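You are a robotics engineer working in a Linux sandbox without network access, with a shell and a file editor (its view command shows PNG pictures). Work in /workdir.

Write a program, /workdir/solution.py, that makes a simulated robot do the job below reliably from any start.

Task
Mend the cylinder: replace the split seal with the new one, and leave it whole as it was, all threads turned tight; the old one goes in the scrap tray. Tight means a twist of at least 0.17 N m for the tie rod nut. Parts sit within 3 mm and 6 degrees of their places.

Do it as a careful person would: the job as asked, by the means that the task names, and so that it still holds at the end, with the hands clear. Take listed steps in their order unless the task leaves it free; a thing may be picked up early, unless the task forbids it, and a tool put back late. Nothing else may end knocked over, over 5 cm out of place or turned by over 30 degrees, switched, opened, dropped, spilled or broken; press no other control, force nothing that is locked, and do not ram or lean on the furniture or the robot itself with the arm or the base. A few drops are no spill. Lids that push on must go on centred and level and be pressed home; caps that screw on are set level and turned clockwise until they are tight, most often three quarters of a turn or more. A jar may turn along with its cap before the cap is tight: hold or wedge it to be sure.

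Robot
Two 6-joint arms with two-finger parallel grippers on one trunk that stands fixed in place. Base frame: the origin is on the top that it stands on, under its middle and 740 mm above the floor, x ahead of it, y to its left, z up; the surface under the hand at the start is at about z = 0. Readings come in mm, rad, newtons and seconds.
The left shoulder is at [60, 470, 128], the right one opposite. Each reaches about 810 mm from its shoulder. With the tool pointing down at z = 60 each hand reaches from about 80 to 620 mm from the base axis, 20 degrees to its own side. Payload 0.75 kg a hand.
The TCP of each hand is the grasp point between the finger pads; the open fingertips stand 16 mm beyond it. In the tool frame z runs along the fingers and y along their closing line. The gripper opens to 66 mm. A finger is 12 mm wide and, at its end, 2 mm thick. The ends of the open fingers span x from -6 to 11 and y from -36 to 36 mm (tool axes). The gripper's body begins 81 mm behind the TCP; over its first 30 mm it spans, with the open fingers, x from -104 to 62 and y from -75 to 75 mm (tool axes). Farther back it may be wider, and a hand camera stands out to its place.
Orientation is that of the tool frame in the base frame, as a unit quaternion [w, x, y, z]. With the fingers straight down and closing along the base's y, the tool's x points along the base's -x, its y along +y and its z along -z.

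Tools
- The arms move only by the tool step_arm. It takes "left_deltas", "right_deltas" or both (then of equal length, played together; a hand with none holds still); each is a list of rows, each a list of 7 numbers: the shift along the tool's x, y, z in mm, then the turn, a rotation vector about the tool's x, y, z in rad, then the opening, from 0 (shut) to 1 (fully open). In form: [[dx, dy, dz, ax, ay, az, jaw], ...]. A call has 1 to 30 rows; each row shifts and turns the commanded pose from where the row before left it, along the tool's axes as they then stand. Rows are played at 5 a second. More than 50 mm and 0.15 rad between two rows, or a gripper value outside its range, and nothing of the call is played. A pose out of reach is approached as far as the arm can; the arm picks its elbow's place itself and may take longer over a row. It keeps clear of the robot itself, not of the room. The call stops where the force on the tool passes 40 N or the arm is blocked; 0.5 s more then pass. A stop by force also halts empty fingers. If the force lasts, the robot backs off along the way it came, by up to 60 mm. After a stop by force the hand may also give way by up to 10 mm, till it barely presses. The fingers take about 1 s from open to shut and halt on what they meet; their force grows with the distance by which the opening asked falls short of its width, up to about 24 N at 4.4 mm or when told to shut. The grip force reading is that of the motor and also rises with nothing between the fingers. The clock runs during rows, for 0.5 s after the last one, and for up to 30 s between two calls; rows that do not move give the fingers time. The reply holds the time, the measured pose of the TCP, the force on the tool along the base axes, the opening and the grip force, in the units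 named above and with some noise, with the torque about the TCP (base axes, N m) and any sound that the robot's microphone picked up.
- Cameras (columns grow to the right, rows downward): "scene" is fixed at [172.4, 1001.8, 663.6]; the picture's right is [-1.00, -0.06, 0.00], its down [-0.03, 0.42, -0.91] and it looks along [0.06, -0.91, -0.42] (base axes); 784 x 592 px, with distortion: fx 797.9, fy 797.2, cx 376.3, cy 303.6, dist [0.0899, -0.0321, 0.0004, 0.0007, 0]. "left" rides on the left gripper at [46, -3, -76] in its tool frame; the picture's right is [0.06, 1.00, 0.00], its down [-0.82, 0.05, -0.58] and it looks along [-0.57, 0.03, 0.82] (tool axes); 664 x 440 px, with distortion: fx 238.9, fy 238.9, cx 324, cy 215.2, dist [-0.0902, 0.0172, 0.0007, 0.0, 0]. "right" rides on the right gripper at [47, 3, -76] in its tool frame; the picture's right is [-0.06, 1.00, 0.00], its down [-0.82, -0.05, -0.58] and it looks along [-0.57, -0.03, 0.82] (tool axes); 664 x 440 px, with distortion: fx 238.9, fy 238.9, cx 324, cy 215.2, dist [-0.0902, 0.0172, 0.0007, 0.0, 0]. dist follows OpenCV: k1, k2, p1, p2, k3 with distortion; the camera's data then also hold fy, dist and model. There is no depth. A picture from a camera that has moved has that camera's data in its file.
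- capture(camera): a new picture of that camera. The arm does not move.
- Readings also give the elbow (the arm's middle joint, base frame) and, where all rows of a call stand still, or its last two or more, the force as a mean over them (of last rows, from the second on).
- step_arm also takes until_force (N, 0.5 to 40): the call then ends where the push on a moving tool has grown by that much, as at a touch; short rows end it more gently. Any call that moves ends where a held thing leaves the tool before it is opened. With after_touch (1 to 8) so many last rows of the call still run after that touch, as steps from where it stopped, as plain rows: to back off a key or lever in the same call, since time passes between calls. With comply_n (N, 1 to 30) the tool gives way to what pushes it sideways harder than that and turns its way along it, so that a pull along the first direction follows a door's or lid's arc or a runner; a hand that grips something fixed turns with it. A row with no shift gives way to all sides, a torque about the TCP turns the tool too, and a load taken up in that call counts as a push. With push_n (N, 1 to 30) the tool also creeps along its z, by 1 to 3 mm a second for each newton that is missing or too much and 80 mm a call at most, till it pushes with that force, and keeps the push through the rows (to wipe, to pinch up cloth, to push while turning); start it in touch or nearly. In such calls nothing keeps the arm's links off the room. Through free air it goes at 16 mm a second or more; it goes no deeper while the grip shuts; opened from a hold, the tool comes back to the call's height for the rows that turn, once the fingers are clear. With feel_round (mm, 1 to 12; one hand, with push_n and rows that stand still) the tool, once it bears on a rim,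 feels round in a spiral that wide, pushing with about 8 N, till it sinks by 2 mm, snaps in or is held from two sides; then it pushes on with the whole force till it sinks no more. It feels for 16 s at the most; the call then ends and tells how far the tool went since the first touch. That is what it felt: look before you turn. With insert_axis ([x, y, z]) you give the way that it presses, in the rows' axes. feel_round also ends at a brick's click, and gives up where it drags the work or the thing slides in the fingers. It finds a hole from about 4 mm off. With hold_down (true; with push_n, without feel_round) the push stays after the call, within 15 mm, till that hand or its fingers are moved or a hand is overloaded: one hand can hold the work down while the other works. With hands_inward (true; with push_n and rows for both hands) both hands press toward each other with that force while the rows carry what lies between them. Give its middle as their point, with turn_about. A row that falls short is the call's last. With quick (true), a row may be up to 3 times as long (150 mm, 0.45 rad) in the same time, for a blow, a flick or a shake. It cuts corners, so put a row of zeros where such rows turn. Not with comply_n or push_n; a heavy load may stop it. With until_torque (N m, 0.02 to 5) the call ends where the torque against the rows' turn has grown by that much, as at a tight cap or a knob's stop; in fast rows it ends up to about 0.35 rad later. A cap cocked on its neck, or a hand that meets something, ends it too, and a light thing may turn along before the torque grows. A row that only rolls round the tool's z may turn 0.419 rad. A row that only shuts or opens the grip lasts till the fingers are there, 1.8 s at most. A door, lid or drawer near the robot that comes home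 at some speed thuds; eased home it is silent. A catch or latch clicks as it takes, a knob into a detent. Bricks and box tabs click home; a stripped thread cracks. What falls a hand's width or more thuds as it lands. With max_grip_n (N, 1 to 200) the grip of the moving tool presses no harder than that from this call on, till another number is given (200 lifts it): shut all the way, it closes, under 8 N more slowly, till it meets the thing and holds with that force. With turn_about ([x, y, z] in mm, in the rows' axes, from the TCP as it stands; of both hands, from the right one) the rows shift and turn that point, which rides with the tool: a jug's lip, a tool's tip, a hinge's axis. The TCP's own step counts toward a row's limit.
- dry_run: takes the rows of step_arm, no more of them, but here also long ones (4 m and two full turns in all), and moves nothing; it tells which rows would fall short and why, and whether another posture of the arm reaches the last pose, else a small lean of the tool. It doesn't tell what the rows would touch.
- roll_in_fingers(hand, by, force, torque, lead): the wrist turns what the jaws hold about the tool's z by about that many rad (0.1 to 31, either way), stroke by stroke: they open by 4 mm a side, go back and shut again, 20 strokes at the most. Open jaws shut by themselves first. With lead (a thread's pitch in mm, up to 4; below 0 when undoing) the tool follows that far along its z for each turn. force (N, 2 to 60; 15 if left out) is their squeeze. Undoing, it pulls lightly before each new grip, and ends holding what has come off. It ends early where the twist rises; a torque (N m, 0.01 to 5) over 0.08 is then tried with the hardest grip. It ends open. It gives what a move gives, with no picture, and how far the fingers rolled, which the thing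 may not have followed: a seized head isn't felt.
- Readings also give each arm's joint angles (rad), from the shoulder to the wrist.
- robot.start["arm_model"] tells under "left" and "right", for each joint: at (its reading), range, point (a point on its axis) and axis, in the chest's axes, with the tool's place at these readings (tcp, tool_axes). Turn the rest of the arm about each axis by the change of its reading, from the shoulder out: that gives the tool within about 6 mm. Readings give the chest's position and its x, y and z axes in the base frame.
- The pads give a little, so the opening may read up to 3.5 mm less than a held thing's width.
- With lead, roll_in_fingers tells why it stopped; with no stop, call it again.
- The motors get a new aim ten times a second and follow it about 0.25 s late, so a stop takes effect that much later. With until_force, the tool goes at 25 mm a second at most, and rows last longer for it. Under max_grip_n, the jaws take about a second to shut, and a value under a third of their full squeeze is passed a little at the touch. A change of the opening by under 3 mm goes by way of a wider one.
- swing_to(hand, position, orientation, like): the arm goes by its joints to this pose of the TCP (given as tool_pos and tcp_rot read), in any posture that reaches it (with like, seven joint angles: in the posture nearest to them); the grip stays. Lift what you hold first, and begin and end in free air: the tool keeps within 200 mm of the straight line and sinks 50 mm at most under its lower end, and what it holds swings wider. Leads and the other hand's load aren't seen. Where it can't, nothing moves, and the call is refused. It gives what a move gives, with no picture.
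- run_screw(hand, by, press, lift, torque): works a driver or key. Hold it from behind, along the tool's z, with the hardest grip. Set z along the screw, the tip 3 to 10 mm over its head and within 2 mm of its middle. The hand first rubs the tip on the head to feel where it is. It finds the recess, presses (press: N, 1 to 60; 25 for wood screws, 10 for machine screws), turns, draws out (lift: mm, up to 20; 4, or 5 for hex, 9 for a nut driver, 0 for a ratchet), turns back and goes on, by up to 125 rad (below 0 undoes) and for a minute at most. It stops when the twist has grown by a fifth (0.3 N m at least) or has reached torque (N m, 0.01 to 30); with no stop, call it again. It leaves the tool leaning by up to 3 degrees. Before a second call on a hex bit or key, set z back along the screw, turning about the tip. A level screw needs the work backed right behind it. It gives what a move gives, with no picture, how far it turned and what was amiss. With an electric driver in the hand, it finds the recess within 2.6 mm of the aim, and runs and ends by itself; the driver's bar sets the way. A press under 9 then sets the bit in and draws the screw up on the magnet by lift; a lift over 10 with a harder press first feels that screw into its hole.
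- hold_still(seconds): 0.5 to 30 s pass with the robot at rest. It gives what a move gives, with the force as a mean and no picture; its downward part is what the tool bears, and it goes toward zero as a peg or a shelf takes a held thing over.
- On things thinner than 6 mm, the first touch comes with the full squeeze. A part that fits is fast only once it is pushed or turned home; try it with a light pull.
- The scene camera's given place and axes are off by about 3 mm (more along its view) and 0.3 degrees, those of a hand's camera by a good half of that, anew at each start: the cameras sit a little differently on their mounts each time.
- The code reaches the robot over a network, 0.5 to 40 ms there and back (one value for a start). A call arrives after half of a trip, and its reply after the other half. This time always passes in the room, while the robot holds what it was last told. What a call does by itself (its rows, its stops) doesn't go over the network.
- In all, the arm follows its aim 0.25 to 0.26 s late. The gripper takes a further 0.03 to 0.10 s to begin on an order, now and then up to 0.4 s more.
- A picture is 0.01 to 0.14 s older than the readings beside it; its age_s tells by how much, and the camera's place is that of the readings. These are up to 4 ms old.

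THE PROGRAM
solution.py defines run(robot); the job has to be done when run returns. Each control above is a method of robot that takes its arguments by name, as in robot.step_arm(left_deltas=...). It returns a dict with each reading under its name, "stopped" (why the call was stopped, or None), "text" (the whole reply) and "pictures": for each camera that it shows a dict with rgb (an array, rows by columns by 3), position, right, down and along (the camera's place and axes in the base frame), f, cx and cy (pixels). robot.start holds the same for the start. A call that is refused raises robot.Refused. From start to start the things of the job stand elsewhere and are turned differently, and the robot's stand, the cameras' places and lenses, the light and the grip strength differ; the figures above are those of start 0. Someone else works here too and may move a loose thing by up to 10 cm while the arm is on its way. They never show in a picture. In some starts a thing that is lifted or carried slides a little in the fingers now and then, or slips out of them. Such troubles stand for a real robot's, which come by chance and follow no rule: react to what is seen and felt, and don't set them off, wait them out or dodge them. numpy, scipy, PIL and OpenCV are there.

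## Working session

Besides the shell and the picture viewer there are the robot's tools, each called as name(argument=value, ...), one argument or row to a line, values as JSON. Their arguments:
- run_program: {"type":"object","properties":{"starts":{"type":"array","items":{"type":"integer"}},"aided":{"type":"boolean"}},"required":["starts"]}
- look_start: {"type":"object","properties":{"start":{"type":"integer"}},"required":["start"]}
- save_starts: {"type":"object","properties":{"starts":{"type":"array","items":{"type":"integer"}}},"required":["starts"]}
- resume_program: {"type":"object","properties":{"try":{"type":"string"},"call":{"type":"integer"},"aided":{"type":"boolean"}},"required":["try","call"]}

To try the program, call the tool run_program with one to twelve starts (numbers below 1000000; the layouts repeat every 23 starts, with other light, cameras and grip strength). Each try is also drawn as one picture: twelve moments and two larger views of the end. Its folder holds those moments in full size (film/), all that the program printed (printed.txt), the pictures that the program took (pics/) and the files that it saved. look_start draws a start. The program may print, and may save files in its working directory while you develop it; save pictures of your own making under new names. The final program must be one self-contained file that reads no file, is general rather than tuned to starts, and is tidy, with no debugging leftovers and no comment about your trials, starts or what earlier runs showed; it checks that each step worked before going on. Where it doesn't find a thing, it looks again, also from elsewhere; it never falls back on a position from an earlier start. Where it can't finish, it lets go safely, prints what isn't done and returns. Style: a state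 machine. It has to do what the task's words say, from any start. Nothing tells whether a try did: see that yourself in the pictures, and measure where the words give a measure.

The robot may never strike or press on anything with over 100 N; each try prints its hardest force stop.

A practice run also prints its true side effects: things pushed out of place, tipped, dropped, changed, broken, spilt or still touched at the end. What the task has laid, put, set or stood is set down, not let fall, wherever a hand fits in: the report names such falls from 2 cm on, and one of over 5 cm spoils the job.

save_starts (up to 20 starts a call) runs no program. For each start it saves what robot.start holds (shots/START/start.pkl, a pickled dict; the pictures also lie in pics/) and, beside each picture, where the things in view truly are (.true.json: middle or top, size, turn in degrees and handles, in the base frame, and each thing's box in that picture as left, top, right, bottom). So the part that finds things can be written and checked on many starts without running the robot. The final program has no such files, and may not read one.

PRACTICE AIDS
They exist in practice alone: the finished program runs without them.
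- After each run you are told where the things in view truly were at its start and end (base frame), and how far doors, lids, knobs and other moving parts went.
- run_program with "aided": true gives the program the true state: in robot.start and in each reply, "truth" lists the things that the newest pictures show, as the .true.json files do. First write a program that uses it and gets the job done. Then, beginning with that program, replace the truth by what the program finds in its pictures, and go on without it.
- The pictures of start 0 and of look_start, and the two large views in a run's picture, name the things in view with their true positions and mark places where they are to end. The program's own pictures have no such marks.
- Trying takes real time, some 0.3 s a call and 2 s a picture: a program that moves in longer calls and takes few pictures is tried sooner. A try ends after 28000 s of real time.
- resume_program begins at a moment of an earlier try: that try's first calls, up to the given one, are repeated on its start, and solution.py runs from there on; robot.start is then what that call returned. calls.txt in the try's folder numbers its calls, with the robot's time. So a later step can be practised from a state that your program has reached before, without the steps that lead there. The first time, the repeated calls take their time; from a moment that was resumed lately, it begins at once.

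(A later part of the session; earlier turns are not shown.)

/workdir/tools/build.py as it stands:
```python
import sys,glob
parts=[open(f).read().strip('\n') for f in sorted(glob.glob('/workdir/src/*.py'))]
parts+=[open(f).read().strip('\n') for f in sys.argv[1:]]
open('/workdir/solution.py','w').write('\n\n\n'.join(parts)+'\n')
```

run_program(
  starts=[12,13,14,15,16,17,18,19,20,21,22],
  aided=false,
)

```text
start 12: the program ran to its end; ended at 1581 s after 1045 calls; force stops 0; side effects: none; picture: runs/039_start12/film.png
truly, at the start (base frame, mm): piston rod middle [243.0, -100.0, 98.0], turned -90.0 degrees; new seal middle [128.0, 20.0, 7.0], turned 96.0 degrees; cylinder barrel middle [243.0, -100.0, 74.0], turned -90.0 degrees; cylinder head middle [237.0, -100.0, 129.0], turned -90.0 degrees; tie rod nut middle [215.0, -72.0, 143.0], turned -90.0 degrees; tie rod nut middle [271.0, -72.0, 143.0], turned -90.0 degrees; tie rod nut middle [215.0, -128.0, 143.0], turned -90.0 degrees; tie rod nut middle [271.0, -128.0, 143.0], turned -90.0 degrees; scrap tray top [243.0, -390.0, 4.0], turned -90.0 degrees; bellows cup middle [348.0, 445.0, 15.0], turned -90.0 degrees; bellows cup middle [348.0, 510.0, 15.0], turned -90.0 degrees; bellows cup middle [348.0, 380.0, 15.0], turned -90.0 degrees; scrap tray middle [243.0, -390.0, 11.0], turned -90.0 degrees; brass stem nut middle [278.0, 445.0, 7.0], turned -90.0 degrees; brass stem nut middle [278.0, 510.0, 7.0], turned -90.0 degrees; brass stem nut middle [278.0, 380.0, 7.0], turned -90.0 degrees
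truly, at the end (base frame, mm): piston rod middle [243.0, -100.0, 98.0], turned -90.0 degrees; new seal middle [243.0, -100.0, 57.0], turned -174.0 degrees; cylinder barrel middle [243.0, -100.0, 74.0], turned -91.0 degrees; cylinder head middle [237.0, -100.0, 129.0], turned -90.0 degrees; tie rod nut middle [215.0, -72.0, 143.0], turned -163.0 degrees; tie rod nut middle [271.0, -72.0, 143.0], turned -106.0 degrees; tie rod nut middle [215.0, -128.0, 143.0], turned 113.0 degrees; tie rod nut middle [271.0, -128.0, 143.0], turned -149.0 degrees; split seal middle [242.0, -390.0, 11.0], turned 56.0 degrees; scrap tray top [243.0, -390.0, 4.0], turned -90.0 degrees; backing plate middle [206.0, 450.0, 16.0], turned -90.0 degrees; brass stem nut middle [278.0, 380.0, 7.0], turned -90.0 degrees; brass stem nut middle [278.0, 445.0, 7.0], turned -90.0 degrees; scrap tray middle [243.0, -390.0, 11.0], turned -90.0 degrees; bellows cup middle [348.0, 380.0, 15.0], turned -90.0 degrees; plate rest middle [206.0, 450.0, 6.0], turned -90.0 degrees
Setback: the third nut is not as it was last seen.
Setback: the third nut is not as it was last seen.
The cylinder has its new seal and is whole and tight; the split seal is in the scrap tray.

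start 13: the program ran to its end; ended at 1431 s after 940 calls; force stops 0; side effects: none; picture: runs/039_start13/film.png
truly, at the start (base frame, mm): piston rod middle [243.0, -100.0, 98.0], turned -90.0 degrees; new seal middle [52.0, -208.0, 7.0], turned -55.0 degrees; cylinder barrel middle [243.0, -100.0, 74.0], turned -90.0 degrees; cylinder head middle [237.0, -100.0, 129.0], turned -90.0 degrees; tie rod nut middle [215.0, -72.0, 143.0], turned -90.0 degrees; tie rod nut middle [271.0, -72.0, 143.0], turned -90.0 degrees; tie rod nut middle [215.0, -128.0, 143.0], turned -90.0 degrees; tie rod nut middle [271.0, -128.0, 143.0], turned -90.0 degrees; scrap tray top [243.0, -390.0, 4.0], turned -90.0 degrees; bellows cup middle [348.0, 445.0, 15.0], turned -90.0 degrees; bellows cup middle [348.0, 510.0, 15.0], turned -90.0 degrees; brass stem nut middle [278.0, 445.0, 7.0], turned -90.0 degrees; brass stem nut middle [278.0, 510.0, 7.0], turned -90.0 degrees; backing plate middle [206.0, 450.0, 16.0], turned -90.0 degrees; bellows cup middle [348.0, 380.0, 15.0], turned -90.0 degrees; brass stem nut middle [278.0, 380.0, 7.0], turned -90.0 degrees
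truly, at the end (base frame, mm): piston rod middle [243.0, -100.0, 98.0], turned -90.0 degrees; cylinder barrel middle [243.0, -100.0, 74.0], turned -90.0 degrees; cylinder head middle [237.0, -100.0, 129.0], turned -90.0 degrees; tie rod nut middle [215.0, -72.0, 143.0], turned 165.0 degrees; tie rod nut middle [271.0, -72.0, 143.0], turned -149.0 degrees; tie rod nut middle [215.0, -128.0, 143.0], turned -165.0 degrees; tie rod nut middle [271.0, -128.0, 143.0], turned -177.0 degrees; split seal middle [245.0, -391.0, 11.0], turned -106.0 degrees; scrap tray top [243.0, -390.0, 4.0], turned -90.0 degrees; backing plate middle [206.0, 450.0, 16.0], turned -90.0 degrees; brass stem nut middle [278.0, 380.0, 7.0], turned -90.0 degrees; brass stem nut middle [278.0, 445.0, 7.0], turned -90.0 degrees; scrap tray middle [243.0, -390.0, 11.0], turned -90.0 degrees; bellows cup middle [348.0, 380.0, 15.0], turned -90.0 degrees; bellows cup middle [348.0, 445.0, 15.0], turned -90.0 degrees; plate rest middle [206.0, 450.0, 6.0], turned -90.0 degrees
Setback: the first nut is not as it was last seen.
The cylinder has its new seal and is whole and tight; the split seal is in the scrap tray.

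start 14: the program ran to its end; ended at 1436 s after 949 calls; force stops 0; side effects: none; picture: runs/039_start14/film.png
truly, at the start (base frame, mm): piston rod middle [243.0, -100.0, 98.0], turned -90.0 degrees; new seal middle [79.0, -89.0, 7.0], turned -12.0 degrees; cylinder barrel middle [243.0, -100.0, 74.0], turned -90.0 degrees; cylinder head middle [237.0, -100.0, 129.0], turned -90.0 degrees; tie rod nut middle [215.0, -72.0, 143.0], turned -90.0 degrees; tie rod nut middle [271.0, -72.0, 143.0], turned -90.0 degrees; tie rod nut middle [215.0, -128.0, 143.0], turned -90.0 degrees; tie rod nut middle [271.0, -128.0, 143.0], turned -90.0 degrees; scrap tray top [194.0, -338.0, 4.0], turned 136.0 degrees; bellows cup middle [348.0, 445.0, 15.0], turned -90.0 degrees; bellows cup middle [348.0, 510.0, 15.0], turned -90.0 degrees; brass stem nut middle [278.0, 445.0, 7.0], turned -90.0 degrees; brass stem nut middle [278.0, 510.0, 7.0], turned -90.0 degrees; backing plate middle [206.0, 450.0, 16.0], turned -90.0 degrees; bellows cup middle [348.0, 380.0, 15.0], turned -90.0 degrees; brass stem nut middle [278.0, 380.0, 7.0], turned -90.0 degrees
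truly, at the end (base frame, mm): piston rod middle [243.0, -100.0, 98.0], turned -90.0 degrees; cylinder barrel middle [243.0, -100.0, 74.0], turned -90.0 degrees; cylinder head middle [237.0, -100.0, 129.0], turned -90.0 degrees; tie rod nut middle [215.0, -72.0, 143.0], turned -172.0 degrees; tie rod nut middle [271.0, -72.0, 143.0], turned -104.0 degrees; tie rod nut middle [215.0, -128.0, 143.0], turned 177.0 degrees; tie rod nut middle [271.0, -128.0, 143.0], turned -159.0 degrees; split seal middle [195.0, -337.0, 11.0], turned 88.0 degrees; scrap tray top [194.0, -338.0, 4.0], turned 135.0 degrees; backing plate middle [206.0, 450.0, 16.0], turned -90.0 degrees; brass stem nut middle [278.0, 380.0, 7.0], turned -90.0 degrees; brass stem nut middle [278.0, 445.0, 7.0], turned -90.0 degrees; plate rest middle [206.0, 450.0, 6.0], turned -90.0 degrees; scrap tray middle [194.0, -338.0, 11.0], turned 135.0 degrees; bellows cup middle [348.0, 380.0, 15.0], turned -90.0 degrees; bellows cup middle [348.0, 445.0, 15.0], turned -90.0 degrees
The cylinder has its new seal and is whole and tight; the split seal is in the scrap tray.

start 15: the program ran to its end; ended at 1487 s after 1018 calls; force stops 0; side effects: none; picture: runs/039_start15/film.png
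truly, at the start (base frame, mm): piston rod middle [243.0, -100.0, 98.0], turned -90.0 degrees; new seal middle [128.0, -10.0, 7.0], turned -36.0 degrees; cylinder barrel middle [243.0, -100.0, 74.0], turned -90.0 degrees; cylinder head middle [237.0, -100.0, 129.0], turned -90.0 degrees; tie rod nut middle [215.0, -72.0, 143.0], turned -90.0 degrees; tie rod nut middle [271.0, -72.0, 143.0], turned -90.0 degrees; tie rod nut middle [215.0, -128.0, 143.0], turned -90.0 degrees; tie rod nut middle [271.0, -128.0, 143.0], turned -90.0 degrees; scrap tray top [243.0, -390.0, 4.0], turned -90.0 degrees; bellows cup middle [348.0, 445.0, 15.0], turned -90.0 degrees; bellows cup middle [348.0, 510.0, 15.0], turned -90.0 degrees; bellows cup middle [348.0, 380.0, 15.0], turned -90.0 degrees; brass stem nut middle [278.0, 445.0, 7.0], turned -90.0 degrees; brass stem nut middle [278.0, 510.0, 7.0], turned -90.0 degrees; scrap tray middle [243.0, -390.0, 11.0], turned -90.0 degrees; brass stem nut middle [278.0, 380.0, 7.0], turned -90.0 degrees
truly, at the end (base frame, mm): piston rod middle [243.0, -100.0, 98.0], turned -90.0 degrees; new seal middle [243.0, -100.0, 57.0], turned 23.0 degrees; cylinder barrel middle [243.0, -100.0, 74.0], turned -90.0 degrees; cylinder head middle [237.0, -100.0, 129.0], turned -90.0 degrees; tie rod nut middle [215.0, -72.0, 143.0], turned 90.0 degrees; tie rod nut middle [271.0, -72.0, 143.0], turned 161.0 degrees; tie rod nut middle [215.0, -128.0, 143.0], turned -180.0 degrees; tie rod nut middle [271.0, -128.0, 143.0], turned 157.0 degrees; split seal middle [241.0, -385.0, 11.0], turned 56.0 degrees; scrap tray top [243.0, -390.0, 4.0], turned -90.0 degrees; backing plate middle [206.0, 450.0, 16.0], turned -90.0 degrees; scrap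 tray middle [243.0, -390.0, 11.0], turned -90.0 degrees; brass stem nut middle [278.0, 380.0, 7.0], turned -90.0 degrees; brass stem nut middle [278.0, 445.0, 7.0], turned -90.0 degrees; plate rest middle [206.0, 450.0, 6.0], turned -90.0 degrees; bellows cup middle [348.0, 380.0, 15.0], turned -90.0 degrees
The cylinder has its new seal and is whole and tight; the split seal is in the scrap tray.

start 16: the program ran to its end; ended at 1436 s after 960 calls; force stops 0; side effects: none; picture: runs/039_start16/film.png
truly, at the start (base frame, mm): piston rod middle [243.0, -100.0, 98.0], turned -90.0 degrees; new seal middle [94.0, -160.0, 7.0], turned 26.0 degrees; cylinder barrel middle [243.0, -100.0, 74.0], turned -90.0 degrees; cylinder head middle [237.0, -100.0, 129.0], turned -90.0 degrees; tie rod nut middle [215.0, -72.0, 143.0], turned -90.0 degrees; tie rod nut middle [271.0, -72.0, 143.0], turned -90.0 degrees; tie rod nut middle [215.0, -128.0, 143.0], turned -90.0 degrees; tie rod nut middle [271.0, -128.0, 143.0], turned -90.0 degrees; scrap tray top [243.0, -390.0, 4.0], turned -90.0 degrees; bellows cup middle [348.0, 445.0, 15.0], turned -90.0 degrees; bellows cup middle [348.0, 510.0, 15.0], turned -90.0 degrees; brass stem nut middle [278.0, 445.0, 7.0], turned -90.0 degrees; brass stem nut middle [278.0, 510.0, 7.0], turned -90.0 degrees; backing plate middle [206.0, 450.0, 16.0], turned -90.0 degrees; bellows cup middle [348.0, 380.0, 15.0], turned -90.0 degrees; brass stem nut middle [278.0, 380.0, 7.0], turned -90.0 degrees
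truly, at the end (base frame, mm): piston rod middle [243.0, -100.0, 98.0], turned -90.0 degrees; new seal middle [243.0, -100.0, 57.0], turned -139.0 degrees; cylinder barrel middle [243.0, -100.0, 74.0], turned -91.0 degrees; cylinder head middle [237.0, -100.0, 129.0], turned -90.0 degrees; tie rod nut middle [215.0, -72.0, 143.0], turned 168.0 degrees; tie rod nut middle [271.0, -72.0, 143.0], turned -176.0 degrees; tie rod nut middle [215.0, -128.0, 143.0], turned 125.0 degrees; tie rod nut middle [271.0, -128.0, 143.0], turned 174.0 degrees; split seal middle [242.0, -388.0, 11.0], turned 58.0 degrees; scrap tray top [243.0, -390.0, 4.0], turned -90.0 degrees; backing plate middle [206.0, 450.0, 16.0], turned -90.0 degrees; brass stem nut middle [278.0, 380.0, 7.0], turned -90.0 degrees; brass stem nut middle [278.0, 445.0, 7.0], turned -90.0 degrees; scrap tray middle [243.0, -390.0, 11.0], turned -90.0 degrees; plate rest middle [206.0, 450.0, 6.0], turned -90.0 degrees; bellows cup middle [348.0, 380.0, 15.0], turned -90.0 degrees
The cylinder has its new seal and is whole and tight; the split seal is in the scrap tray.

start 17: the program ran to its end; ended at 1632 s after 1046 calls; force stops 0; side effects: none; picture: runs/039_start17/film.png
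truly, at the start (base frame, mm): piston rod middle [243.0, 0.0, 98.0], turned -90.0 degrees; new seal middle [102.0, -40.0, 7.0], turned -76.0 degrees; cylinder barrel middle [243.0, 0.0, 74.0], turned -90.0 degrees; cylinder head middle [237.0, 0.0, 129.0], turned -90.0 degrees; tie rod nut middle [215.0, 28.0, 143.0], turned -90.0 degrees; tie rod nut middle [271.0, 28.0, 143.0], turned -90.0 degrees; tie rod nut middle [215.0, -28.0, 143.0], turned -90.0 degrees; tie rod nut middle [271.0, -28.0, 143.0], turned -90.0 degrees; scrap tray top [256.0, -234.0, 4.0], turned 72.0 degrees; scrap tray middle [256.0, -234.0, 11.0], turned 72.0 degrees; leaflet middle [479.0, -22.0, 133.0], turned -91.0 degrees; yellow-capped suction cup middle [68.0, -230.0, 22.0], turned -80.0 degrees
truly, at the end (base frame, mm): piston rod middle [243.0, 0.0, 98.0], turned -90.0 degrees; cylinder barrel middle [243.0, 0.0, 74.0], turned -90.0 degrees; cylinder head middle [237.0, 0.0, 129.0], turned -90.0 degrees; tie rod nut middle [215.0, 28.0, 143.0], turned 168.0 degrees; tie rod nut middle [271.0, 28.0, 143.0], turned -179.0 degrees; tie rod nut middle [215.0, -28.0, 143.0], turned 168.0 degrees; tie rod nut middle [271.0, -28.0, 143.0], turned 164.0 degrees; split seal middle [260.0, -235.0, 11.0], turned 1.0 degrees; scrap tray top [256.0, -234.0, 4.0], turned 72.0 degrees; brass stem nut middle [278.0, 480.0, 7.0], turned -90.0 degrees; bellows cup middle [348.0, 480.0, 15.0], turned -90.0 degrees; backing plate middle [206.0, 550.0, 16.0], turned -90.0 degrees; brass stem nut middle [278.0, 545.0, 7.0], turned -90.0 degrees; plate rest middle [206.0, 550.0, 6.0], turned -90.0 degrees; bellows cup middle [348.0, 545.0, 15.0], turned -90.0 degrees; scrap tray middle [256.0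, -234.0, 11.0], turned 72.0 degrees
The cylinder has its new seal and is whole and tight; the split seal is in the scrap tray.

start 18: the program ran to its end; ended at 1381 s after 934 calls; force stops 0; side effects: none; picture: runs/039_start18/film.png
truly, at the start (base frame, mm): piston rod middle [243.0, -100.0, 98.0], turned -90.0 degrees; new seal middle [368.0, -113.0, 7.0], turned -159.0 degrees; cylinder barrel middle [243.0, -100.0, 74.0], turned -90.0 degrees; cylinder head middle [237.0, -100.0, 129.0], turned -90.0 degrees; tie rod nut middle [215.0, -72.0, 143.0], turned -90.0 degrees; tie rod nut middle [271.0, -72.0, 143.0], turned -90.0 degrees; tie rod nut middle [215.0, -128.0, 143.0], turned -90.0 degrees; tie rod nut middle [271.0, -128.0, 143.0], turned -90.0 degrees; scrap tray top [225.0, -337.0, 4.0], turned 107.0 degrees; bellows cup middle [348.0, 445.0, 15.0], turned -90.0 degrees; bellows cup middle [348.0, 510.0, 15.0], turned -90.0 degrees; brass stem nut middle [278.0, 445.0, 7.0], turned -90.0 degrees; brass stem nut middle [278.0, 510.0, 7.0], turned -90.0 degrees; backing plate middle [206.0, 450.0, 16.0], turned -90.0 degrees; bellows cup middle [348.0, 380.0, 15.0], turned -90.0 degrees; brass stem nut middle [278.0, 380.0, 7.0], turned -90.0 degrees
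truly, at the end (base frame, mm): piston rod middle [243.0, -100.0, 98.0], turned -91.0 degrees; new seal middle [243.0, -100.0, 57.0], turned -114.0 degrees; cylinder barrel middle [243.0, -100.0, 74.0], turned -89.0 degrees; cylinder head middle [237.0, -100.0, 129.0], turned -90.0 degrees; tie rod nut middle [215.0, -72.0, 143.0], turned -178.0 degrees; tie rod nut middle [271.0, -72.0, 143.0], turned 130.0 degrees; tie rod nut middle [215.0, -128.0, 143.0], turned -165.0 degrees; tie rod nut middle [271.0, -128.0, 143.0], turned 174.0 degrees; split seal middle [219.0, -338.0, 11.0], turned -92.0 degrees; scrap tray top [225.0, -337.0, 4.0], turned 107.0 degrees; backing plate middle [206.0, 450.0, 16.0], turned -90.0 degrees; brass stem nut middle [278.0, 380.0, 7.0], turned -90.0 degrees; brass stem nut middle [278.0, 445.0, 7.0], turned -90.0 degrees; plate rest middle [206.0, 450.0, 6.0], turned -90.0 degrees; bellows cup middle [348.0, 380.0, 15.0], turned -90.0 degrees; scrap tray middle [225.0, -337.0, 11.0], turned 107.0 degrees
The cylinder has its new seal and is whole and tight; the split seal is in the scrap tray.

start 19: the program ran to its end; ended at 757 s after 412 calls; force stops 0; side effects: none; picture: runs/039_start19/film.png
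truly, at the start (base frame, mm): piston rod middle [243.0, -100.0, 98.0], turned -90.0 degrees; new seal middle [285.0, -207.0, 7.0], turned -66.0 degrees; cylinder barrel middle [243.0, -100.0, 74.0], turned -90.0 degrees; cylinder head middle [237.0, -100.0, 129.0], turned -90.0 degrees; tie rod nut middle [215.0, -72.0, 143.0], turned -90.0 degrees; tie rod nut middle [271.0, -72.0, 143.0], turned -90.0 degrees; tie rod nut middle [215.0, -128.0, 143.0], turned -90.0 degrees; tie rod nut middle [271.0, -128.0, 143.0], turned -90.0 degrees; scrap tray top [239.0, -328.0, 4.0], turned -158.0 degrees; bellows cup middle [348.0, 445.0, 15.0], turned -90.0 degrees; bellows cup middle [348.0, 510.0, 15.0], turned -90.0 degrees; bellows cup middle [348.0, 380.0, 15.0], turned -90.0 degrees; brass stem nut middle [278.0, 445.0, 7.0], turned -90.0 degrees; brass stem nut middle [278.0, 510.0, 7.0], turned -90.0 degrees; brass stem nut middle [278.0, 380.0, 7.0], turned -90.0 degrees; scrap tray middle [239.0, -328.0, 11.0], turned -158.0 degrees
truly, at the end (base frame, mm): piston rod middle [243.0, -100.0, 98.0], turned -90.0 degrees; new seal middle [285.0, -207.0, 7.0], turned -66.0 degrees; cylinder barrel middle [482.0, -314.0, 40.0], turned -160.0 degrees; cylinder head middle [407.0, -433.0, 20.0], turned -147.0 degrees; tie rod nut middle [67.0, -151.0, 11.0], turned 177.0 degrees; tie rod nut middle [125.0, -196.0, 11.0], turned -78.0 degrees; tie rod nut middle [364.0, -243.0, 11.0], turned -92.0 degrees; tie rod nut middle [378.0, -315.0, 11.0], turned -177.0 degrees; split seal middle [243.0, -334.0, 11.0], turned -91.0 degrees; scrap tray top [239.0, -328.0, 4.0], turned -158.0 degrees; backing plate middle [206.0, 450.0, 16.0], turned -90.0 degrees; brass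 stem nut middle [278.0, 380.0, 7.0], turned -90.0 degrees; brass stem nut middle [278.0, 445.0, 7.0], turned -90.0 degrees; bellows cup middle [348.0, 380.0, 15.0], turned -90.0 degrees; plate rest middle [206.0, 450.0, 6.0], turned -90.0 degrees; bellows cup middle [348.0, 445.0, 15.0], turned -90.0 degrees
Setback: the new seal is not as it was last seen.
Setback: the new seal is not as it was last seen.
Setback: the new seal is not as it was last seen.
Setback: the new seal is not as it was last seen.
Setback: the new seal is not as it was last seen.
Setback: the new seal is not as it was last seen.
Setback: the new seal is not as it was last seen.
Setback: the new seal is not as it was last seen.
Setback: the new seal is not as it was last seen.
Setback: the new seal is not as it was last seen.
Setback: the new seal is not as it was last seen.
Setback: the new seal is not as it was last seen.
Not done: fourth nut (fetch), third nut (fetch), second nut (fetch), first nut (fetch), head (fetch), barrel (fetch), new seal (search)

start 20: the program ran to its end; ended at 661 s after 424 calls; force stops 0; side effects: none; picture: runs/039_start20/film.png
truly, at the start (base frame, mm): piston rod middle [243.0, -100.0, 98.0], turned -90.0 degrees; new seal middle [85.0, -84.0, 7.0], turned -135.0 degrees; cylinder barrel middle [243.0, -100.0, 74.0], turned -90.0 degrees; cylinder head middle [237.0, -100.0, 129.0], turned -90.0 degrees; tie rod nut middle [215.0, -72.0, 143.0], turned -90.0 degrees; tie rod nut middle [271.0, -72.0, 143.0], turned -90.0 degrees; tie rod nut middle [215.0, -128.0, 143.0], turned -90.0 degrees; tie rod nut middle [271.0, -128.0, 143.0], turned -90.0 degrees; scrap tray top [221.0, -274.0, 4.0], turned 105.0 degrees; bellows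 cup middle [348.0, 445.0, 15.0], turned -90.0 degrees; bellows cup middle [348.0, 510.0, 15.0], turned -90.0 degrees; bellows cup middle [348.0, 380.0, 15.0], turned -90.0 degrees; brass stem nut middle [278.0, 445.0, 7.0], turned -90.0 degrees; brass stem nut middle [278.0, 510.0, 7.0], turned -90.0 degrees; scrap tray middle [221.0, -274.0, 11.0], turned 105.0 degrees; brass stem nut middle [278.0, 380.0, 7.0], turned -90.0 degrees
truly, at the end (base frame, mm): piston rod middle [243.0, -100.0, 98.0], turned -90.0 degrees; new seal middle [422.0, -557.0, 7.0], turned 2.0 degrees; cylinder barrel middle [481.0, -464.0, 40.0], turned -180.0 degrees; cylinder head middle [344.0, -445.0, 20.0], turned -142.0 degrees; tie rod nut middle [360.0, -257.0, 11.0], turned -93.0 degrees; tie rod nut middle [372.0, -180.0, 11.0], turned -144.0 degrees; tie rod nut middle [90.0, -179.0, 11.0], turned -131.0 degrees; tie rod nut middle [360.0, -331.0, 11.0], turned 169.0 degrees; split seal middle [221.0, -273.0, 11.0], turned -77.0 degrees; scrap tray top [221.0, -274.0, 4.0], turned 105.0 degrees; backing plate middle [206.0, 450.0, 16.0], turned -90.0 degrees; brass stem nut middle [278.0, 380.0, 7.0], turned -90.0 degrees; brass stem nut middle [278.0, 445.0, 7.0], turned -90.0 degrees; plate rest middle [206.0, 450.0, 6.0], turned -90.0 degrees; bellows cup middle [348.0, 380.0, 15.0], turned -90.0 degrees; bellows cup middle [348.0, 445.0, 15.0], turned -90.0 degrees
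Setback: stopped in row 5 (right hand): the arm was blocked (hand on something outside); the commanded pose is now the measured one.
Setback: stopped in row 6 (right hand): the arm was blocked (hand on something outside); the commanded pose is now the measured one.
Setback: stopped in row 6 (right hand): the arm was blocked (hand on something outside); the commanded pose is now the measured one.
Setback: stopped in row 6 (right hand): the arm was blocked (hand on something outside); the commanded pose is now the measured one.
Setback: stopped in row 6 (right hand): the arm was blocked (hand on something outside); the commanded pose is now the measured one.
Setback: stopped in row 6 (right hand): the arm was blocked (hand on something outside); the commanded pose is now the measured one.
Setback: stopped in row 6 (right hand): the arm was blocked (hand on something outside); the commanded pose is now the measured one.
Setback: stopped in row 6 (right hand): the arm was blocked (hand on something outside); the commanded pose is now the measured one.
Setback: stopped in row 6 (right hand): the arm was blocked (hand on something outside); the commanded pose is now the measured one.
Setback: stopped in row 5 (right hand): the arm was blocked (hand on something outside); the commanded pose is now the measured one.
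Setback: stopped in row 6 (right hand): the arm was blocked (hand on something outside); the commanded pose is now the measured one.
Setback: stopped in row 6 (right hand): the arm was blocked (hand on something outside); the commanded pose is now the measured one.
Not done: fourth nut (fetch), third nut (fetch), second nut (fetch), first nut (fetch), head (fetch), barrel (fetch), new seal (fetch)

start 21: the program ran to its end; ended at 1462 s after 988 calls; force stops 0; side effects: none; picture: runs/039_start21/film.png
truly, at the start (base frame, mm): piston rod middle [243.0, -100.0, 98.0], turned -90.0 degrees; new seal middle [167.0, 15.0, 7.0], turned -124.0 degrees; cylinder barrel middle [243.0, -100.0, 74.0], turned -90.0 degrees; cylinder head middle [237.0, -100.0, 129.0], turned -90.0 degrees; tie rod nut middle [215.0, -72.0, 143.0], turned -90.0 degrees; tie rod nut middle [271.0, -72.0, 143.0], turned -90.0 degrees; tie rod nut middle [215.0, -128.0, 143.0], turned -90.0 degrees; tie rod nut middle [271.0, -128.0, 143.0], turned -90.0 degrees; scrap tray top [294.0, -243.0, 4.0], turned -167.0 degrees; bellows cup middle [348.0, 445.0, 15.0], turned -90.0 degrees; bellows cup middle [348.0, 510.0, 15.0], turned -90.0 degrees; bellows cup middle [348.0, 380.0, 15.0], turned -90.0 degrees; brass stem nut middle [278.0, 445.0, 7.0], turned -90.0 degrees; brass stem nut middle [278.0, 510.0, 7.0], turned -90.0 degrees; brass stem nut middle [278.0, 380.0, 7.0], turned -90.0 degrees; scrap tray middle [294.0, -243.0, 11.0], turned -167.0 degrees
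truly, at the end (base frame, mm): piston rod middle [243.0, -100.0, 98.0], turned -90.0 degrees; new seal middle [243.0, -99.0, 57.0], turned -155.0 degrees; cylinder barrel middle [243.0, -100.0, 74.0], turned -90.0 degrees; cylinder head middle [237.0, -100.0, 129.0], turned -90.0 degrees; tie rod nut middle [215.0, -72.0, 143.0], turned 166.0 degrees; tie rod nut middle [271.0, -72.0, 143.0], turned 33.0 degrees; tie rod nut middle [215.0, -128.0, 143.0], turned 117.0 degrees; tie rod nut middle [271.0, -128.0, 143.0], turned 105.0 degrees; split seal middle [295.0, -244.0, 11.0], turned -74.0 degrees; scrap tray top [294.0, -243.0, 4.0], turned -167.0 degrees; backing plate middle [206.0, 450.0, 16.0], turned -90.0 degrees; brass stem nut middle [278.0, 380.0, 7.0], turned -90.0 degrees; brass stem nut middle [278.0, 445.0, 7.0], turned -90.0 degrees; plate rest middle [206.0, 450.0, 6.0], turned -90.0 degrees; bellows cup middle [348.0, 380.0, 15.0], turned -90.0 degrees; bellows cup middle [348.0, 445.0, 15.0], turned -90.0 degrees
The cylinder has its new seal and is whole and tight; the split seal is in the scrap tray.

start 22: the program ran to its end; ended at 1408 s after 960 calls; force stops 0; side effects: none; picture: runs/039_start22/film.png
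truly, at the start (base frame, mm): piston rod middle [243.0, -100.0, 98.0], turned -90.0 degrees; new seal middle [77.0, -77.0, 7.0], turned -86.0 degrees; cylinder barrel middle [243.0, -100.0, 74.0], turned -90.0 degrees; cylinder head middle [237.0, -100.0, 129.0], turned -90.0 degrees; tie rod nut middle [215.0, -72.0, 143.0], turned -90.0 degrees; tie rod nut middle [271.0, -72.0, 143.0], turned -90.0 degrees; tie rod nut middle [215.0, -128.0, 143.0], turned -90.0 degrees; tie rod nut middle [271.0, -128.0, 143.0], turned -90.0 degrees; scrap tray top [243.0, -390.0, 4.0], turned -90.0 degrees; bellows cup middle [348.0, 445.0, 15.0], turned -90.0 degrees; bellows cup middle [348.0, 510.0, 15.0], turned -90.0 degrees; brass stem nut middle [278.0, 445.0, 7.0], turned -90.0 degrees; brass stem nut middle [278.0, 510.0, 7.0], turned -90.0 degrees; backing plate middle [206.0, 450.0, 16.0], turned -90.0 degrees; bellows cup middle [348.0, 380.0, 15.0], turned -90.0 degrees; scrap tray middle [243.0, -390.0, 11.0], turned -90.0 degrees
truly, at the end (base frame, mm): piston rod middle [243.0, -100.0, 98.0], turned -90.0 degrees; new seal middle [243.0, -100.0, 57.0], turned -56.0 degrees; cylinder barrel middle [243.0, -100.0, 74.0], turned -90.0 degrees; cylinder head middle [237.0, -100.0, 129.0], turned -90.0 degrees; tie rod nut middle [215.0, -72.0, 143.0], turned 163.0 degrees; tie rod nut middle [271.0, -72.0, 143.0], turned -112.0 degrees; tie rod nut middle [215.0, -128.0, 143.0], turned -178.0 degrees; tie rod nut middle [271.0, -128.0, 143.0], turned 175.0 degrees; split seal middle [246.0, -391.0, 11.0], turned -105.0 degrees; scrap tray top [243.0, -390.0, 4.0], turned -90.0 degrees; backing plate middle [206.0, 450.0, 16.0], turned -90.0 degrees; brass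 stem nut middle [278.0, 380.0, 7.0], turned -90.0 degrees; brass stem nut middle [278.0, 445.0, 7.0], turned -90.0 degrees; scrap tray middle [243.0, -390.0, 11.0], turned -90.0 degrees; plate rest middle [206.0, 450.0, 6.0], turned -90.0 degrees; bellows cup middle [348.0, 380.0, 15.0], turned -90.0 degrees
Setback: stopped in row 7 (right hand): the held thing left the tool; the commanded pose is now the measured one.
The cylinder has its new seal and is whole and tight; the split seal is in the scrap tray.
```

```bash
cd /workdir; ls runs/039_start19 runs/039_start19/pics | head -30; ls runs/039_start19/pics | tail -5; tail -70 runs/039_start19/calls.txt | cut -c1-200; echo; tail -90 runs/039_start20/calls.txt | cut -c1-160
```

```text
runs/039_start19:
calls.txt
film
film.png
pics
printed.txt
solution.py

runs/039_start19/pics:
000_left.json
000_left.png
000_right.json
000_right.png
000_scene.json
000_scene.png
004_scene.json
004_scene.png
006_left.json
006_left.png
009_left.json
009_left.png
011_left.json
011_left.png
015_right.json
015_right.png
017_right.json
017_right.png
020_right.json
020_right.png
025_right.json
452_right.png
456_right.json
456_right.png
458_right.json
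458_right.png
343 593.9 s capture
344 595.8 s step_arm
345 595.8 s capture
346 603.1 s step_arm
347 604.4 s step_arm
348 604.4 s capture
349 606.5 s step_arm
350 612.8 s step_arm
351 612.8 s capture
352 614.6 s step_arm
353 614.6 s capture
354 621.9 s step_arm
355 622.7 s step_arm
356 622.7 s capture
357 624.9 s step_arm
358 631.1 s step_arm
359 631.1 s capture
360 633.0 s step_arm
361 633.0 s capture
362 640.3 s step_arm
363 641.6 s step_arm
364 641.6 s capture
365 643.9 s step_arm
366 650.2 s step_arm
367 650.2 s capture
368 652.1 s step_arm
369 652.1 s capture
370 659.5 s step_arm
371 660.2 s step_arm
372 660.2 s capture
373 662.6 s step_arm
374 668.9 s step_arm
375 668.9 s capture
376 670.8 s step_arm
377 670.8 s capture
378 678.2 s step_arm
379 679.1 s step_arm
380 679.2 s capture
381 681.5 s step_arm
382 687.9 s step_arm
383 687.9 s capture
384 689.8 s step_arm
385 689.9 s capture
386 697.4 s step_arm
387 698.6 s step_arm
388 698.7 s capture
389 701.0 s step_arm
390 707.2 s step_arm
391 707.2 s capture
392 709.1 s step_arm
393 709.1 s capture
394 716.6 s step_arm
395 717.9 s step_arm
396 717.9 s capture
397 719.7 s step_arm
398 725.9 s step_arm
399 726.0 s capture
400 727.8 s step_arm
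401 727.9 s capture
402 735.2 s step_arm
403 736.1 s step_arm
404 736.1 s capture
405 738.4 s step_arm
406 744.6 s step_arm
407 744.6 s capture
408 746.5 s step_arm
409 746.5 s capture
410 747.9 s step_arm
411 754.6 s step_arm
412 756.9 s step_arm

335 568.1 s capture
336 570.1 s step_arm
337 570.9 s step_arm
338 571.8 s step_arm
339 573.5 s step_arm
340 573.5 s capture
341 574.6 s step_arm
342 581.3 s step_arm
343 583.4 s step_arm
344 583.4 s capture
345 585.2 s step_arm
346 585.9 s step_arm
347 586.6 s step_arm
348 587.5 s step_arm
349 588.6 s step_arm
350 589.5 s step_arm
351 589.5 s capture
352 591.5 s step_arm
353 592.2 s step_arm
354 592.9 s step_arm
355 593.9 s step_arm
356 594.9 s step_arm
357 595.9 s step_arm
358 595.9 s capture
359 597.8 s step_arm
360 598.5 s step_arm
361 599.2 s step_arm
362 600.1 s step_arm
363 601.2 s step_arm
364 602.1 s step_arm
365 602.1 s capture
366 604.2 s step_arm
367 605.0 s step_arm
368 605.7 s step_arm
369 606.6 s step_arm
370 607.6 s step_arm
371 608.8 s step_arm
372 608.8 s capture
373 610.9 s step_arm
374 611.6 s step_arm
375 612.4 s step_arm
376 613.3 s step_arm
377 614.3 s step_arm
378 615.2 s step_arm
379 615.2 s capture
380 617.2 s step_arm
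381 618.0 s step_arm
382 618.7 s step_arm
383 619.6 s step_arm
384 620.6 s step_arm
385 621.6 s step_arm
386 621.6 s capture
387 623.6 s step_arm
388 624.3 s step_arm
389 625.0 s step_arm
390 626.0 s step_arm
391 627.0 s step_arm
392 628.1 s step_arm
393 628.1 s capture
394 630.1 s step_arm
395 630.9 s step_arm
396 631.6 s step_arm
397 632.5 s step_arm
398 633.5 s step_arm
399 634.5 s step_arm
400 634.5 s capture
401 636.7 s step_arm
402 637.4 s step_arm
403 638.1 s step_arm
404 639.0 s step_arm
405 640.0 s step_arm
406 641.0 s step_arm
407 641.0 s capture
408 642.6 s step_arm
409 643.3 s step_arm
410 644.0 s step_arm
411 645.0 s step_arm
412 646.0 s step_arm
413 646.9 s step_arm
414 646.9 s capture
415 648.8 s step_arm
416 649.5 s step_arm
417 650.2 s step_arm
418 651.2 s step_arm
419 652.1 s step_arm
420 653.1 s step_arm
421 653.1 s capture
422 655.2 s step_arm
423 656.0 s step_arm
424 660.6 s step_arm
```

View /workdir/runs/039_start20/film.png

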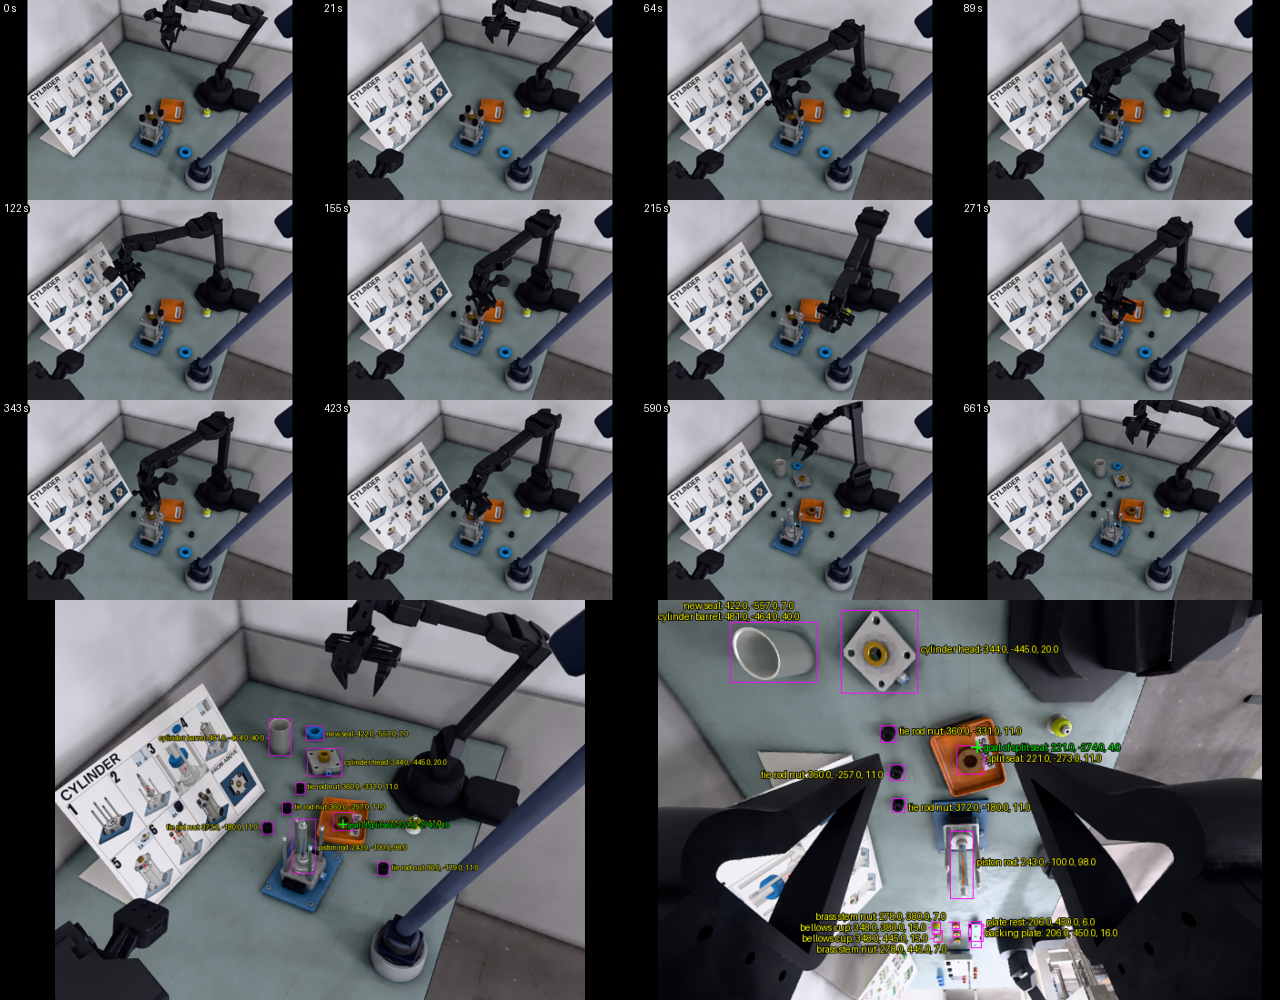

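```bash
cd /workdir; python3 tools/build.py dev/hook.py; cat tools/mock.py
```

```text
"""Kinematic mock: runs the state machine from survey checkpoints without vision or physics."""
import sys,glob,pickle,gzip,time,os
os.environ['OMP_NUM_THREADS']=os.environ['OPENBLAS_NUM_THREADS']='1'
for f in sorted(glob.glob('/workdir/src/*.py')): exec(compile(open(f).read(),f,'exec'))
cv2.setNumThreads(1)
np.set_printoptions(suppress=True,linewidth=200,precision=2)
class Rb:
    class Refused(Exception): pass
class U(pickle.Unpickler):
    def persistent_load(s,k): return Rb if k=='robot' else eval(k)
    def find_class(s,m,n): return globals()[n] if n in ('Job','Cell','Planner','Part','Arm','Chain','PoseError','Room') else super().find_class(m,n)
def undump(name): return U(gzip.open(name,'rb')).load()
class G: job=None; rng=None; mover=0; notes=[]; worst=99; paths=[]; out=[]
def links(arm,q):
    c=arm.chain; T=np.eye(4); P=[]
    for axis,point,turn in zip(c.axes,c.points,q-c.rest):
        P.append(apply(T,point)); R=rot(axis*turn); T=T@pose(point-R@point,R)
    return np.array(P)
def play(s,path,touching=False,**o):
    room=G.job.cell.room(); room.heights[:90,:120]=0; room.heights[:90,240:]=0
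    for q in path[::3]:
        P=links(s,q); pts=np.linspace(P[2],P[4],12)-Z*35; g=room.clearance(pts)-30
        if g<G.worst: G.worst=g; G.where=(s.side,s.tool_at(q)[:3,3].round(),G.state)
        G.elbow=min(G.elbow,q[2])
    s.angles=path[-1]
Arm.play=play; Arm.relax=lambda s,g=None:None
def set_jaw(s,w,**o):
    s.jaw=min(w,66); s.opening=s.jaw if w else G.job.part.kind.width
Arm.set_jaw=set_jaw
def roll(s,a,pause=0,**o):
    s.angles=s.angles+np.r_[0,0,0,0,0,a*s.sense]; s.stopped=None; s.moment=np.array([0,0,.32])
    if o.get('until_torque') and G.job.part.rise<1.2: s.stopped='torque'
    return abs(a)
Arm.roll=roll
def settle(s,goal,*a,**k): s.angles=s.angles_for(goal,s.angles); return True
Arm.settle=settle
Cell.sight=lambda s,*a,**k:None
Cell.tray_is_there=lambda *a:True; Cell.see_in_tray=lambda *a:True
def see_mounted(s,v,p,rises):
    p.pose=raised(p.home,p.rise*(p.rise>2.5)); return True
Cell.see_mounted=see_mounted; Cell.rod_follows=lambda *a:False; Job.distrust_grip=False; Part.rounds=0; Job.vain_searches=0
def see_standing(s,views,part,reach):
    part.where=Where.ON_BENCH
    if G.state=='FETCH' and G.mover and G.rng.random()<.25:
        G.mover-=1; room=s.room(part); r=np.linalg.norm(part.kind.corners,axis=1).max()
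        for _ in range(50):
            T=pose([*(unit(G.rng.normal(size=2))*G.rng.uniform(40,100)),0])@part.pose
            if room.clearance(T[None,:3,3])>r+12 and T[0,3]>40: part.pose=T; G.out.append(f'moved {part.name} {T[:2,3].round()}'); break
    if G.state=='FETCH' and part.kind is NUT_KIND and G.fall and part.name not in G.fell:
        G.fell.add(part.name); room=s.room(part)
        for _ in range(200):
            T=pose([*(unit(G.rng.normal(size=2))*G.rng.uniform(10,60)),0])@part.pose if G.fall==1 else pose([*(unit(G.rng.normal(size=2))*G.rng.uniform(50,140)),0])@s.cylinder
            if room.clearance(T[None,:3,3]+Z*15)>13 and T[0,3]>40:
                part.pose=part.at_rest(pose(T[:3,3],rot(Z*G.rng.uniform(0,6.3))@rot(Y*G.rng.choice([1.57,1.57,1.57,3.1,0]))),s.ground(T)); G.out.append(f'FELL {part.name} {(part.middle[:3,3]-s.cylinder[:3,3]).round()} lean {lean_of(part.pose):.1f} az {np.degrees(azimuth(part.pose)):.0f}'); break
    return True
Cell.see_standing=see_standing
_step=Job.step
def step(job,state):
    G.state=state.name; new=_step(job,state); c=job.cell
    if state.name in ('PARK','SCRAP','FETCH','GRIP','FIT') and (G.verbose or job.part.kind.tilt>.5 and not G.fall or job.part.name in G.fell): G.out.append(f'{state.name} {job.part.name} {c.arm.side[0]} {c.arm.tool[:2,3].round()} h{np.degrees(yaw_of(c.arm.tool)):.0f} t{np.pi-lean_of(c.arm.tool):.1f}'+(f' q{c.arm.angles}' if G.verbose else ''))
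    G.steps+=1; return new
Job.step=step
def print(*a): G.notes.append(' '.join(map(str,a)))
import builtins; say=builtins.print
def load(k):
    job=undump(glob.glob(f'/workdir/runs/018_start{k}/surveyed.pkl')[0] if k!=0 else '/workdir/runs/017_start0/state17.pkl')[0]
    f=job.cell.fixtures; f.heights[f.mask(column(circle(62),0))]=0; f.lean_back()
    for h in (*MAST_HULLS,*(apply(job.cell.cylinder,h) for h in FIXED_HULLS)): f.add(h)
    return job
def trial(k,seed=None,verbose=False,mover=0,fall=0):
    G.fall=fall; G.fell=set()
    job=G.job=load(k); G.rng=rng=np.random.default_rng(seed); G.notes=[]; G.out=[]; G.worst=99; G.where=None; G.elbow=9; G.steps=0; G.verbose=verbose; G.mover=mover; c=job.cell
    fresh=Job.__new__(Job); G.state='SURVEY'
    for p in c.parts: p.misses=[]
    if seed:
        job.new_seal.where=Where.SCRAPPED; c.tray=None; room=c.room()
        while True:
            a=rng.uniform(-2.2,-.9); T=pose(c.cylinder[:3,3]+rng.uniform(140,300)*np.array([np.cos(a),np.sin(a),0]),rot(Z*rng.uniform(0,3.14)))
            if room.clearance(apply(T,np.mgrid[-66:67:11,-56:57:14,0:1].reshape(3,-1).T))>6: break
        c.tray=T; room=c.room()
        while True:
            a=rng.uniform(0,6.28); T=pose(c.cylinder[:3,3]+rng.uniform(100,200)*np.array([np.cos(a),np.sin(a),0]))
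            if room.clearance(T[None,:3,3])>36 and T[0,3]>50: break
        job.new_seal.pose=T; job.new_seal.where=Where.ON_BENCH
    head=f'{k}/{seed} cyl {c.cylinder[:2,3].round()} tray {c.tray[:2,3].round()} seal {job.new_seal.pose[:2,3].round()}'
    t=time.process_time()
    job.planner.reserve(job.old_seal,job.new_seal); state=State.CHOOSE
    for _ in range(job.STEPS):
        state=job.step(state)
        if state is State.DONE: break
    G.notes=[n for n in G.notes if 'last seen' not in n]; ok=len(G.notes)==1 and G.notes[0].startswith('The cyl')
    say('OK ' if ok else 'BAD',head,'steps',G.steps,'link %.0f'%G.worst,G.where if G.worst<15 else '','elbow %.2f'%G.elbow,'cpu %.0f'%(time.process_time()-t),flush=True)
    if not ok: say('   ',[n[:90] for n in G.notes[:2]+G.notes[-1:]])
    if verbose: say('\n'.join(G.out))
    elif not ok or G.steps>82: say('   ','; '.join(G.out[:40]))
    return job
def draw(job,name,extra=()):
    r=job.cell.room(); im=cv2.applyColorMap(np.uint8(np.sqrt(r.heights/440)*255),cv2.COLORMAP_JET); im[r.heights==0]=255
    for p in extra:
        i,j=r.cells(p).T; im[i.clip(0,219),j.clip(0,359)]=0
    return cv2.putText(im[::-1,::-1].copy(),name,(5,15),0,.5,(255,255,255))
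ALL=[0,*range(24,35)]
if __name__=='__main__':
    for a in sys.argv[1:]:
        k,*s=a.split('/'); v=k.endswith('v'); trial(int(k.rstrip('v')),int(s[0]) if s else None,v,int(s[1]) if len(s)>1 else 0,int(s[2]) if len(s)>2 else 0)
```

run_program(
  starts=[19,20],
  aided=true,
)

```text
start 19: the program ran to its end; ended at 1470 s after 982 calls; force stops 0; side effects: none; picture: runs/040_start19/film.png
truly, at the start (base frame, mm): piston rod middle [243.0, -100.0, 98.0], turned -90.0 degrees; new seal middle [285.0, -207.0, 7.0], turned -66.0 degrees; cylinder barrel middle [243.0, -100.0, 74.0], turned -90.0 degrees; cylinder head middle [237.0, -100.0, 129.0], turned -90.0 degrees; tie rod nut middle [215.0, -72.0, 143.0], turned -90.0 degrees; tie rod nut middle [271.0, -72.0, 143.0], turned -90.0 degrees; tie rod nut middle [215.0, -128.0, 143.0], turned -90.0 degrees; tie rod nut middle [271.0, -128.0, 143.0], turned -90.0 degrees; scrap tray top [239.0, -328.0, 4.0], turned -158.0 degrees; bellows cup middle [348.0, 445.0, 15.0], turned -90.0 degrees; bellows cup middle [348.0, 510.0, 15.0], turned -90.0 degrees; bellows cup middle [348.0, 380.0, 15.0], turned -90.0 degrees; brass stem nut middle [278.0, 445.0, 7.0], turned -90.0 degrees; brass stem nut middle [278.0, 510.0, 7.0], turned -90.0 degrees; brass stem nut middle [278.0, 380.0, 7.0], turned -90.0 degrees; scrap tray middle [239.0, -328.0, 11.0], turned -158.0 degrees
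truly, at the end (base frame, mm): piston rod middle [243.0, -100.0, 98.0], turned -89.0 degrees; new seal middle [243.0, -100.0, 57.0], turned 137.0 degrees; cylinder barrel middle [243.0, -100.0, 74.0], turned -90.0 degrees; cylinder head middle [237.0, -100.0, 129.0], turned -90.0 degrees; tie rod nut middle [215.0, -72.0, 143.0], turned 179.0 degrees; tie rod nut middle [271.0, -72.0, 143.0], turned 137.0 degrees; tie rod nut middle [215.0, -128.0, 143.0], turned -160.0 degrees; tie rod nut middle [271.0, -128.0, 143.0], turned 156.0 degrees; split seal middle [246.0, -333.0, 11.0], turned -91.0 degrees; scrap tray top [239.0, -328.0, 4.0], turned -158.0 degrees; backing plate middle [206.0, 450.0, 16.0], turned -90.0 degrees; brass stem nut middle [278.0, 380.0, 7.0], turned -90.0 degrees; brass stem nut middle [278.0, 445.0, 7.0], turned -90.0 degrees; bellows cup middle [348.0, 380.0, 15.0], turned -90.0 degrees; plate rest middle [206.0, 450.0, 6.0], turned -90.0 degrees; bellows cup middle [348.0, 445.0, 15.0], turned -90.0 degrees
Setback: the new seal is not as it was last seen.
The cylinder has its new seal and is whole and tight; the split seal is in the scrap tray.

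start 20: the program ran to its end; ended at 1459 s after 996 calls; force stops 0; side effects: none; picture: runs/040_start20/film.png
truly, at the start (base frame, mm): piston rod middle [243.0, -100.0, 98.0], turned -90.0 degrees; new seal middle [85.0, -84.0, 7.0], turned -135.0 degrees; cylinder barrel middle [243.0, -100.0, 74.0], turned -90.0 degrees; cylinder head middle [237.0, -100.0, 129.0], turned -90.0 degrees; tie rod nut middle [215.0, -72.0, 143.0], turned -90.0 degrees; tie rod nut middle [271.0, -72.0, 143.0], turned -90.0 degrees; tie rod nut middle [215.0, -128.0, 143.0], turned -90.0 degrees; tie rod nut middle [271.0, -128.0, 143.0], turned -90.0 degrees; scrap tray top [221.0, -274.0, 4.0], turned 105.0 degrees; bellows cup middle [348.0, 445.0, 15.0], turned -90.0 degrees; bellows cup middle [348.0, 510.0, 15.0], turned -90.0 degrees; bellows cup middle [348.0, 380.0, 15.0], turned -90.0 degrees; brass stem nut middle [278.0, 445.0, 7.0], turned -90.0 degrees; brass stem nut middle [278.0, 510.0, 7.0], turned -90.0 degrees; scrap tray middle [221.0, -274.0, 11.0], turned 105.0 degrees; brass stem nut middle [278.0, 380.0, 7.0], turned -90.0 degrees
truly, at the end (base frame, mm): piston rod middle [243.0, -100.0, 98.0], turned -90.0 degrees; cylinder barrel middle [243.0, -100.0, 74.0], turned -90.0 degrees; cylinder head middle [237.0, -100.0, 129.0], turned -90.0 degrees; tie rod nut middle [215.0, -72.0, 143.0], turned -146.0 degrees; tie rod nut middle [271.0, -72.0, 143.0], turned -165.0 degrees; tie rod nut middle [215.0, -128.0, 143.0], turned 177.0 degrees; tie rod nut middle [271.0, -128.0, 143.0], turned 177.0 degrees; split seal middle [219.0, -273.0, 11.0], turned -77.0 degrees; scrap tray top [221.0, -274.0, 4.0], turned 105.0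 degrees; backing plate middle [206.0, 450.0, 16.0], turned -90.0 degrees; brass stem nut middle [278.0, 380.0, 7.0], turned -90.0 degrees; brass stem nut middle [278.0, 445.0, 7.0], turned -90.0 degrees; plate rest middle [206.0, 450.0, 6.0], turned -90.0 degrees; bellows cup middle [348.0, 380.0, 15.0], turned -90.0 degrees; bellows cup middle [348.0, 445.0, 15.0], turned -90.0 degrees; brass stem nut middle [278.0, 510.0, 7.0], turned -90.0 degrees
Setback: the head is not as it was last seen.
The cylinder has its new seal and is whole and tight; the split seal is in the scrap tray.
```

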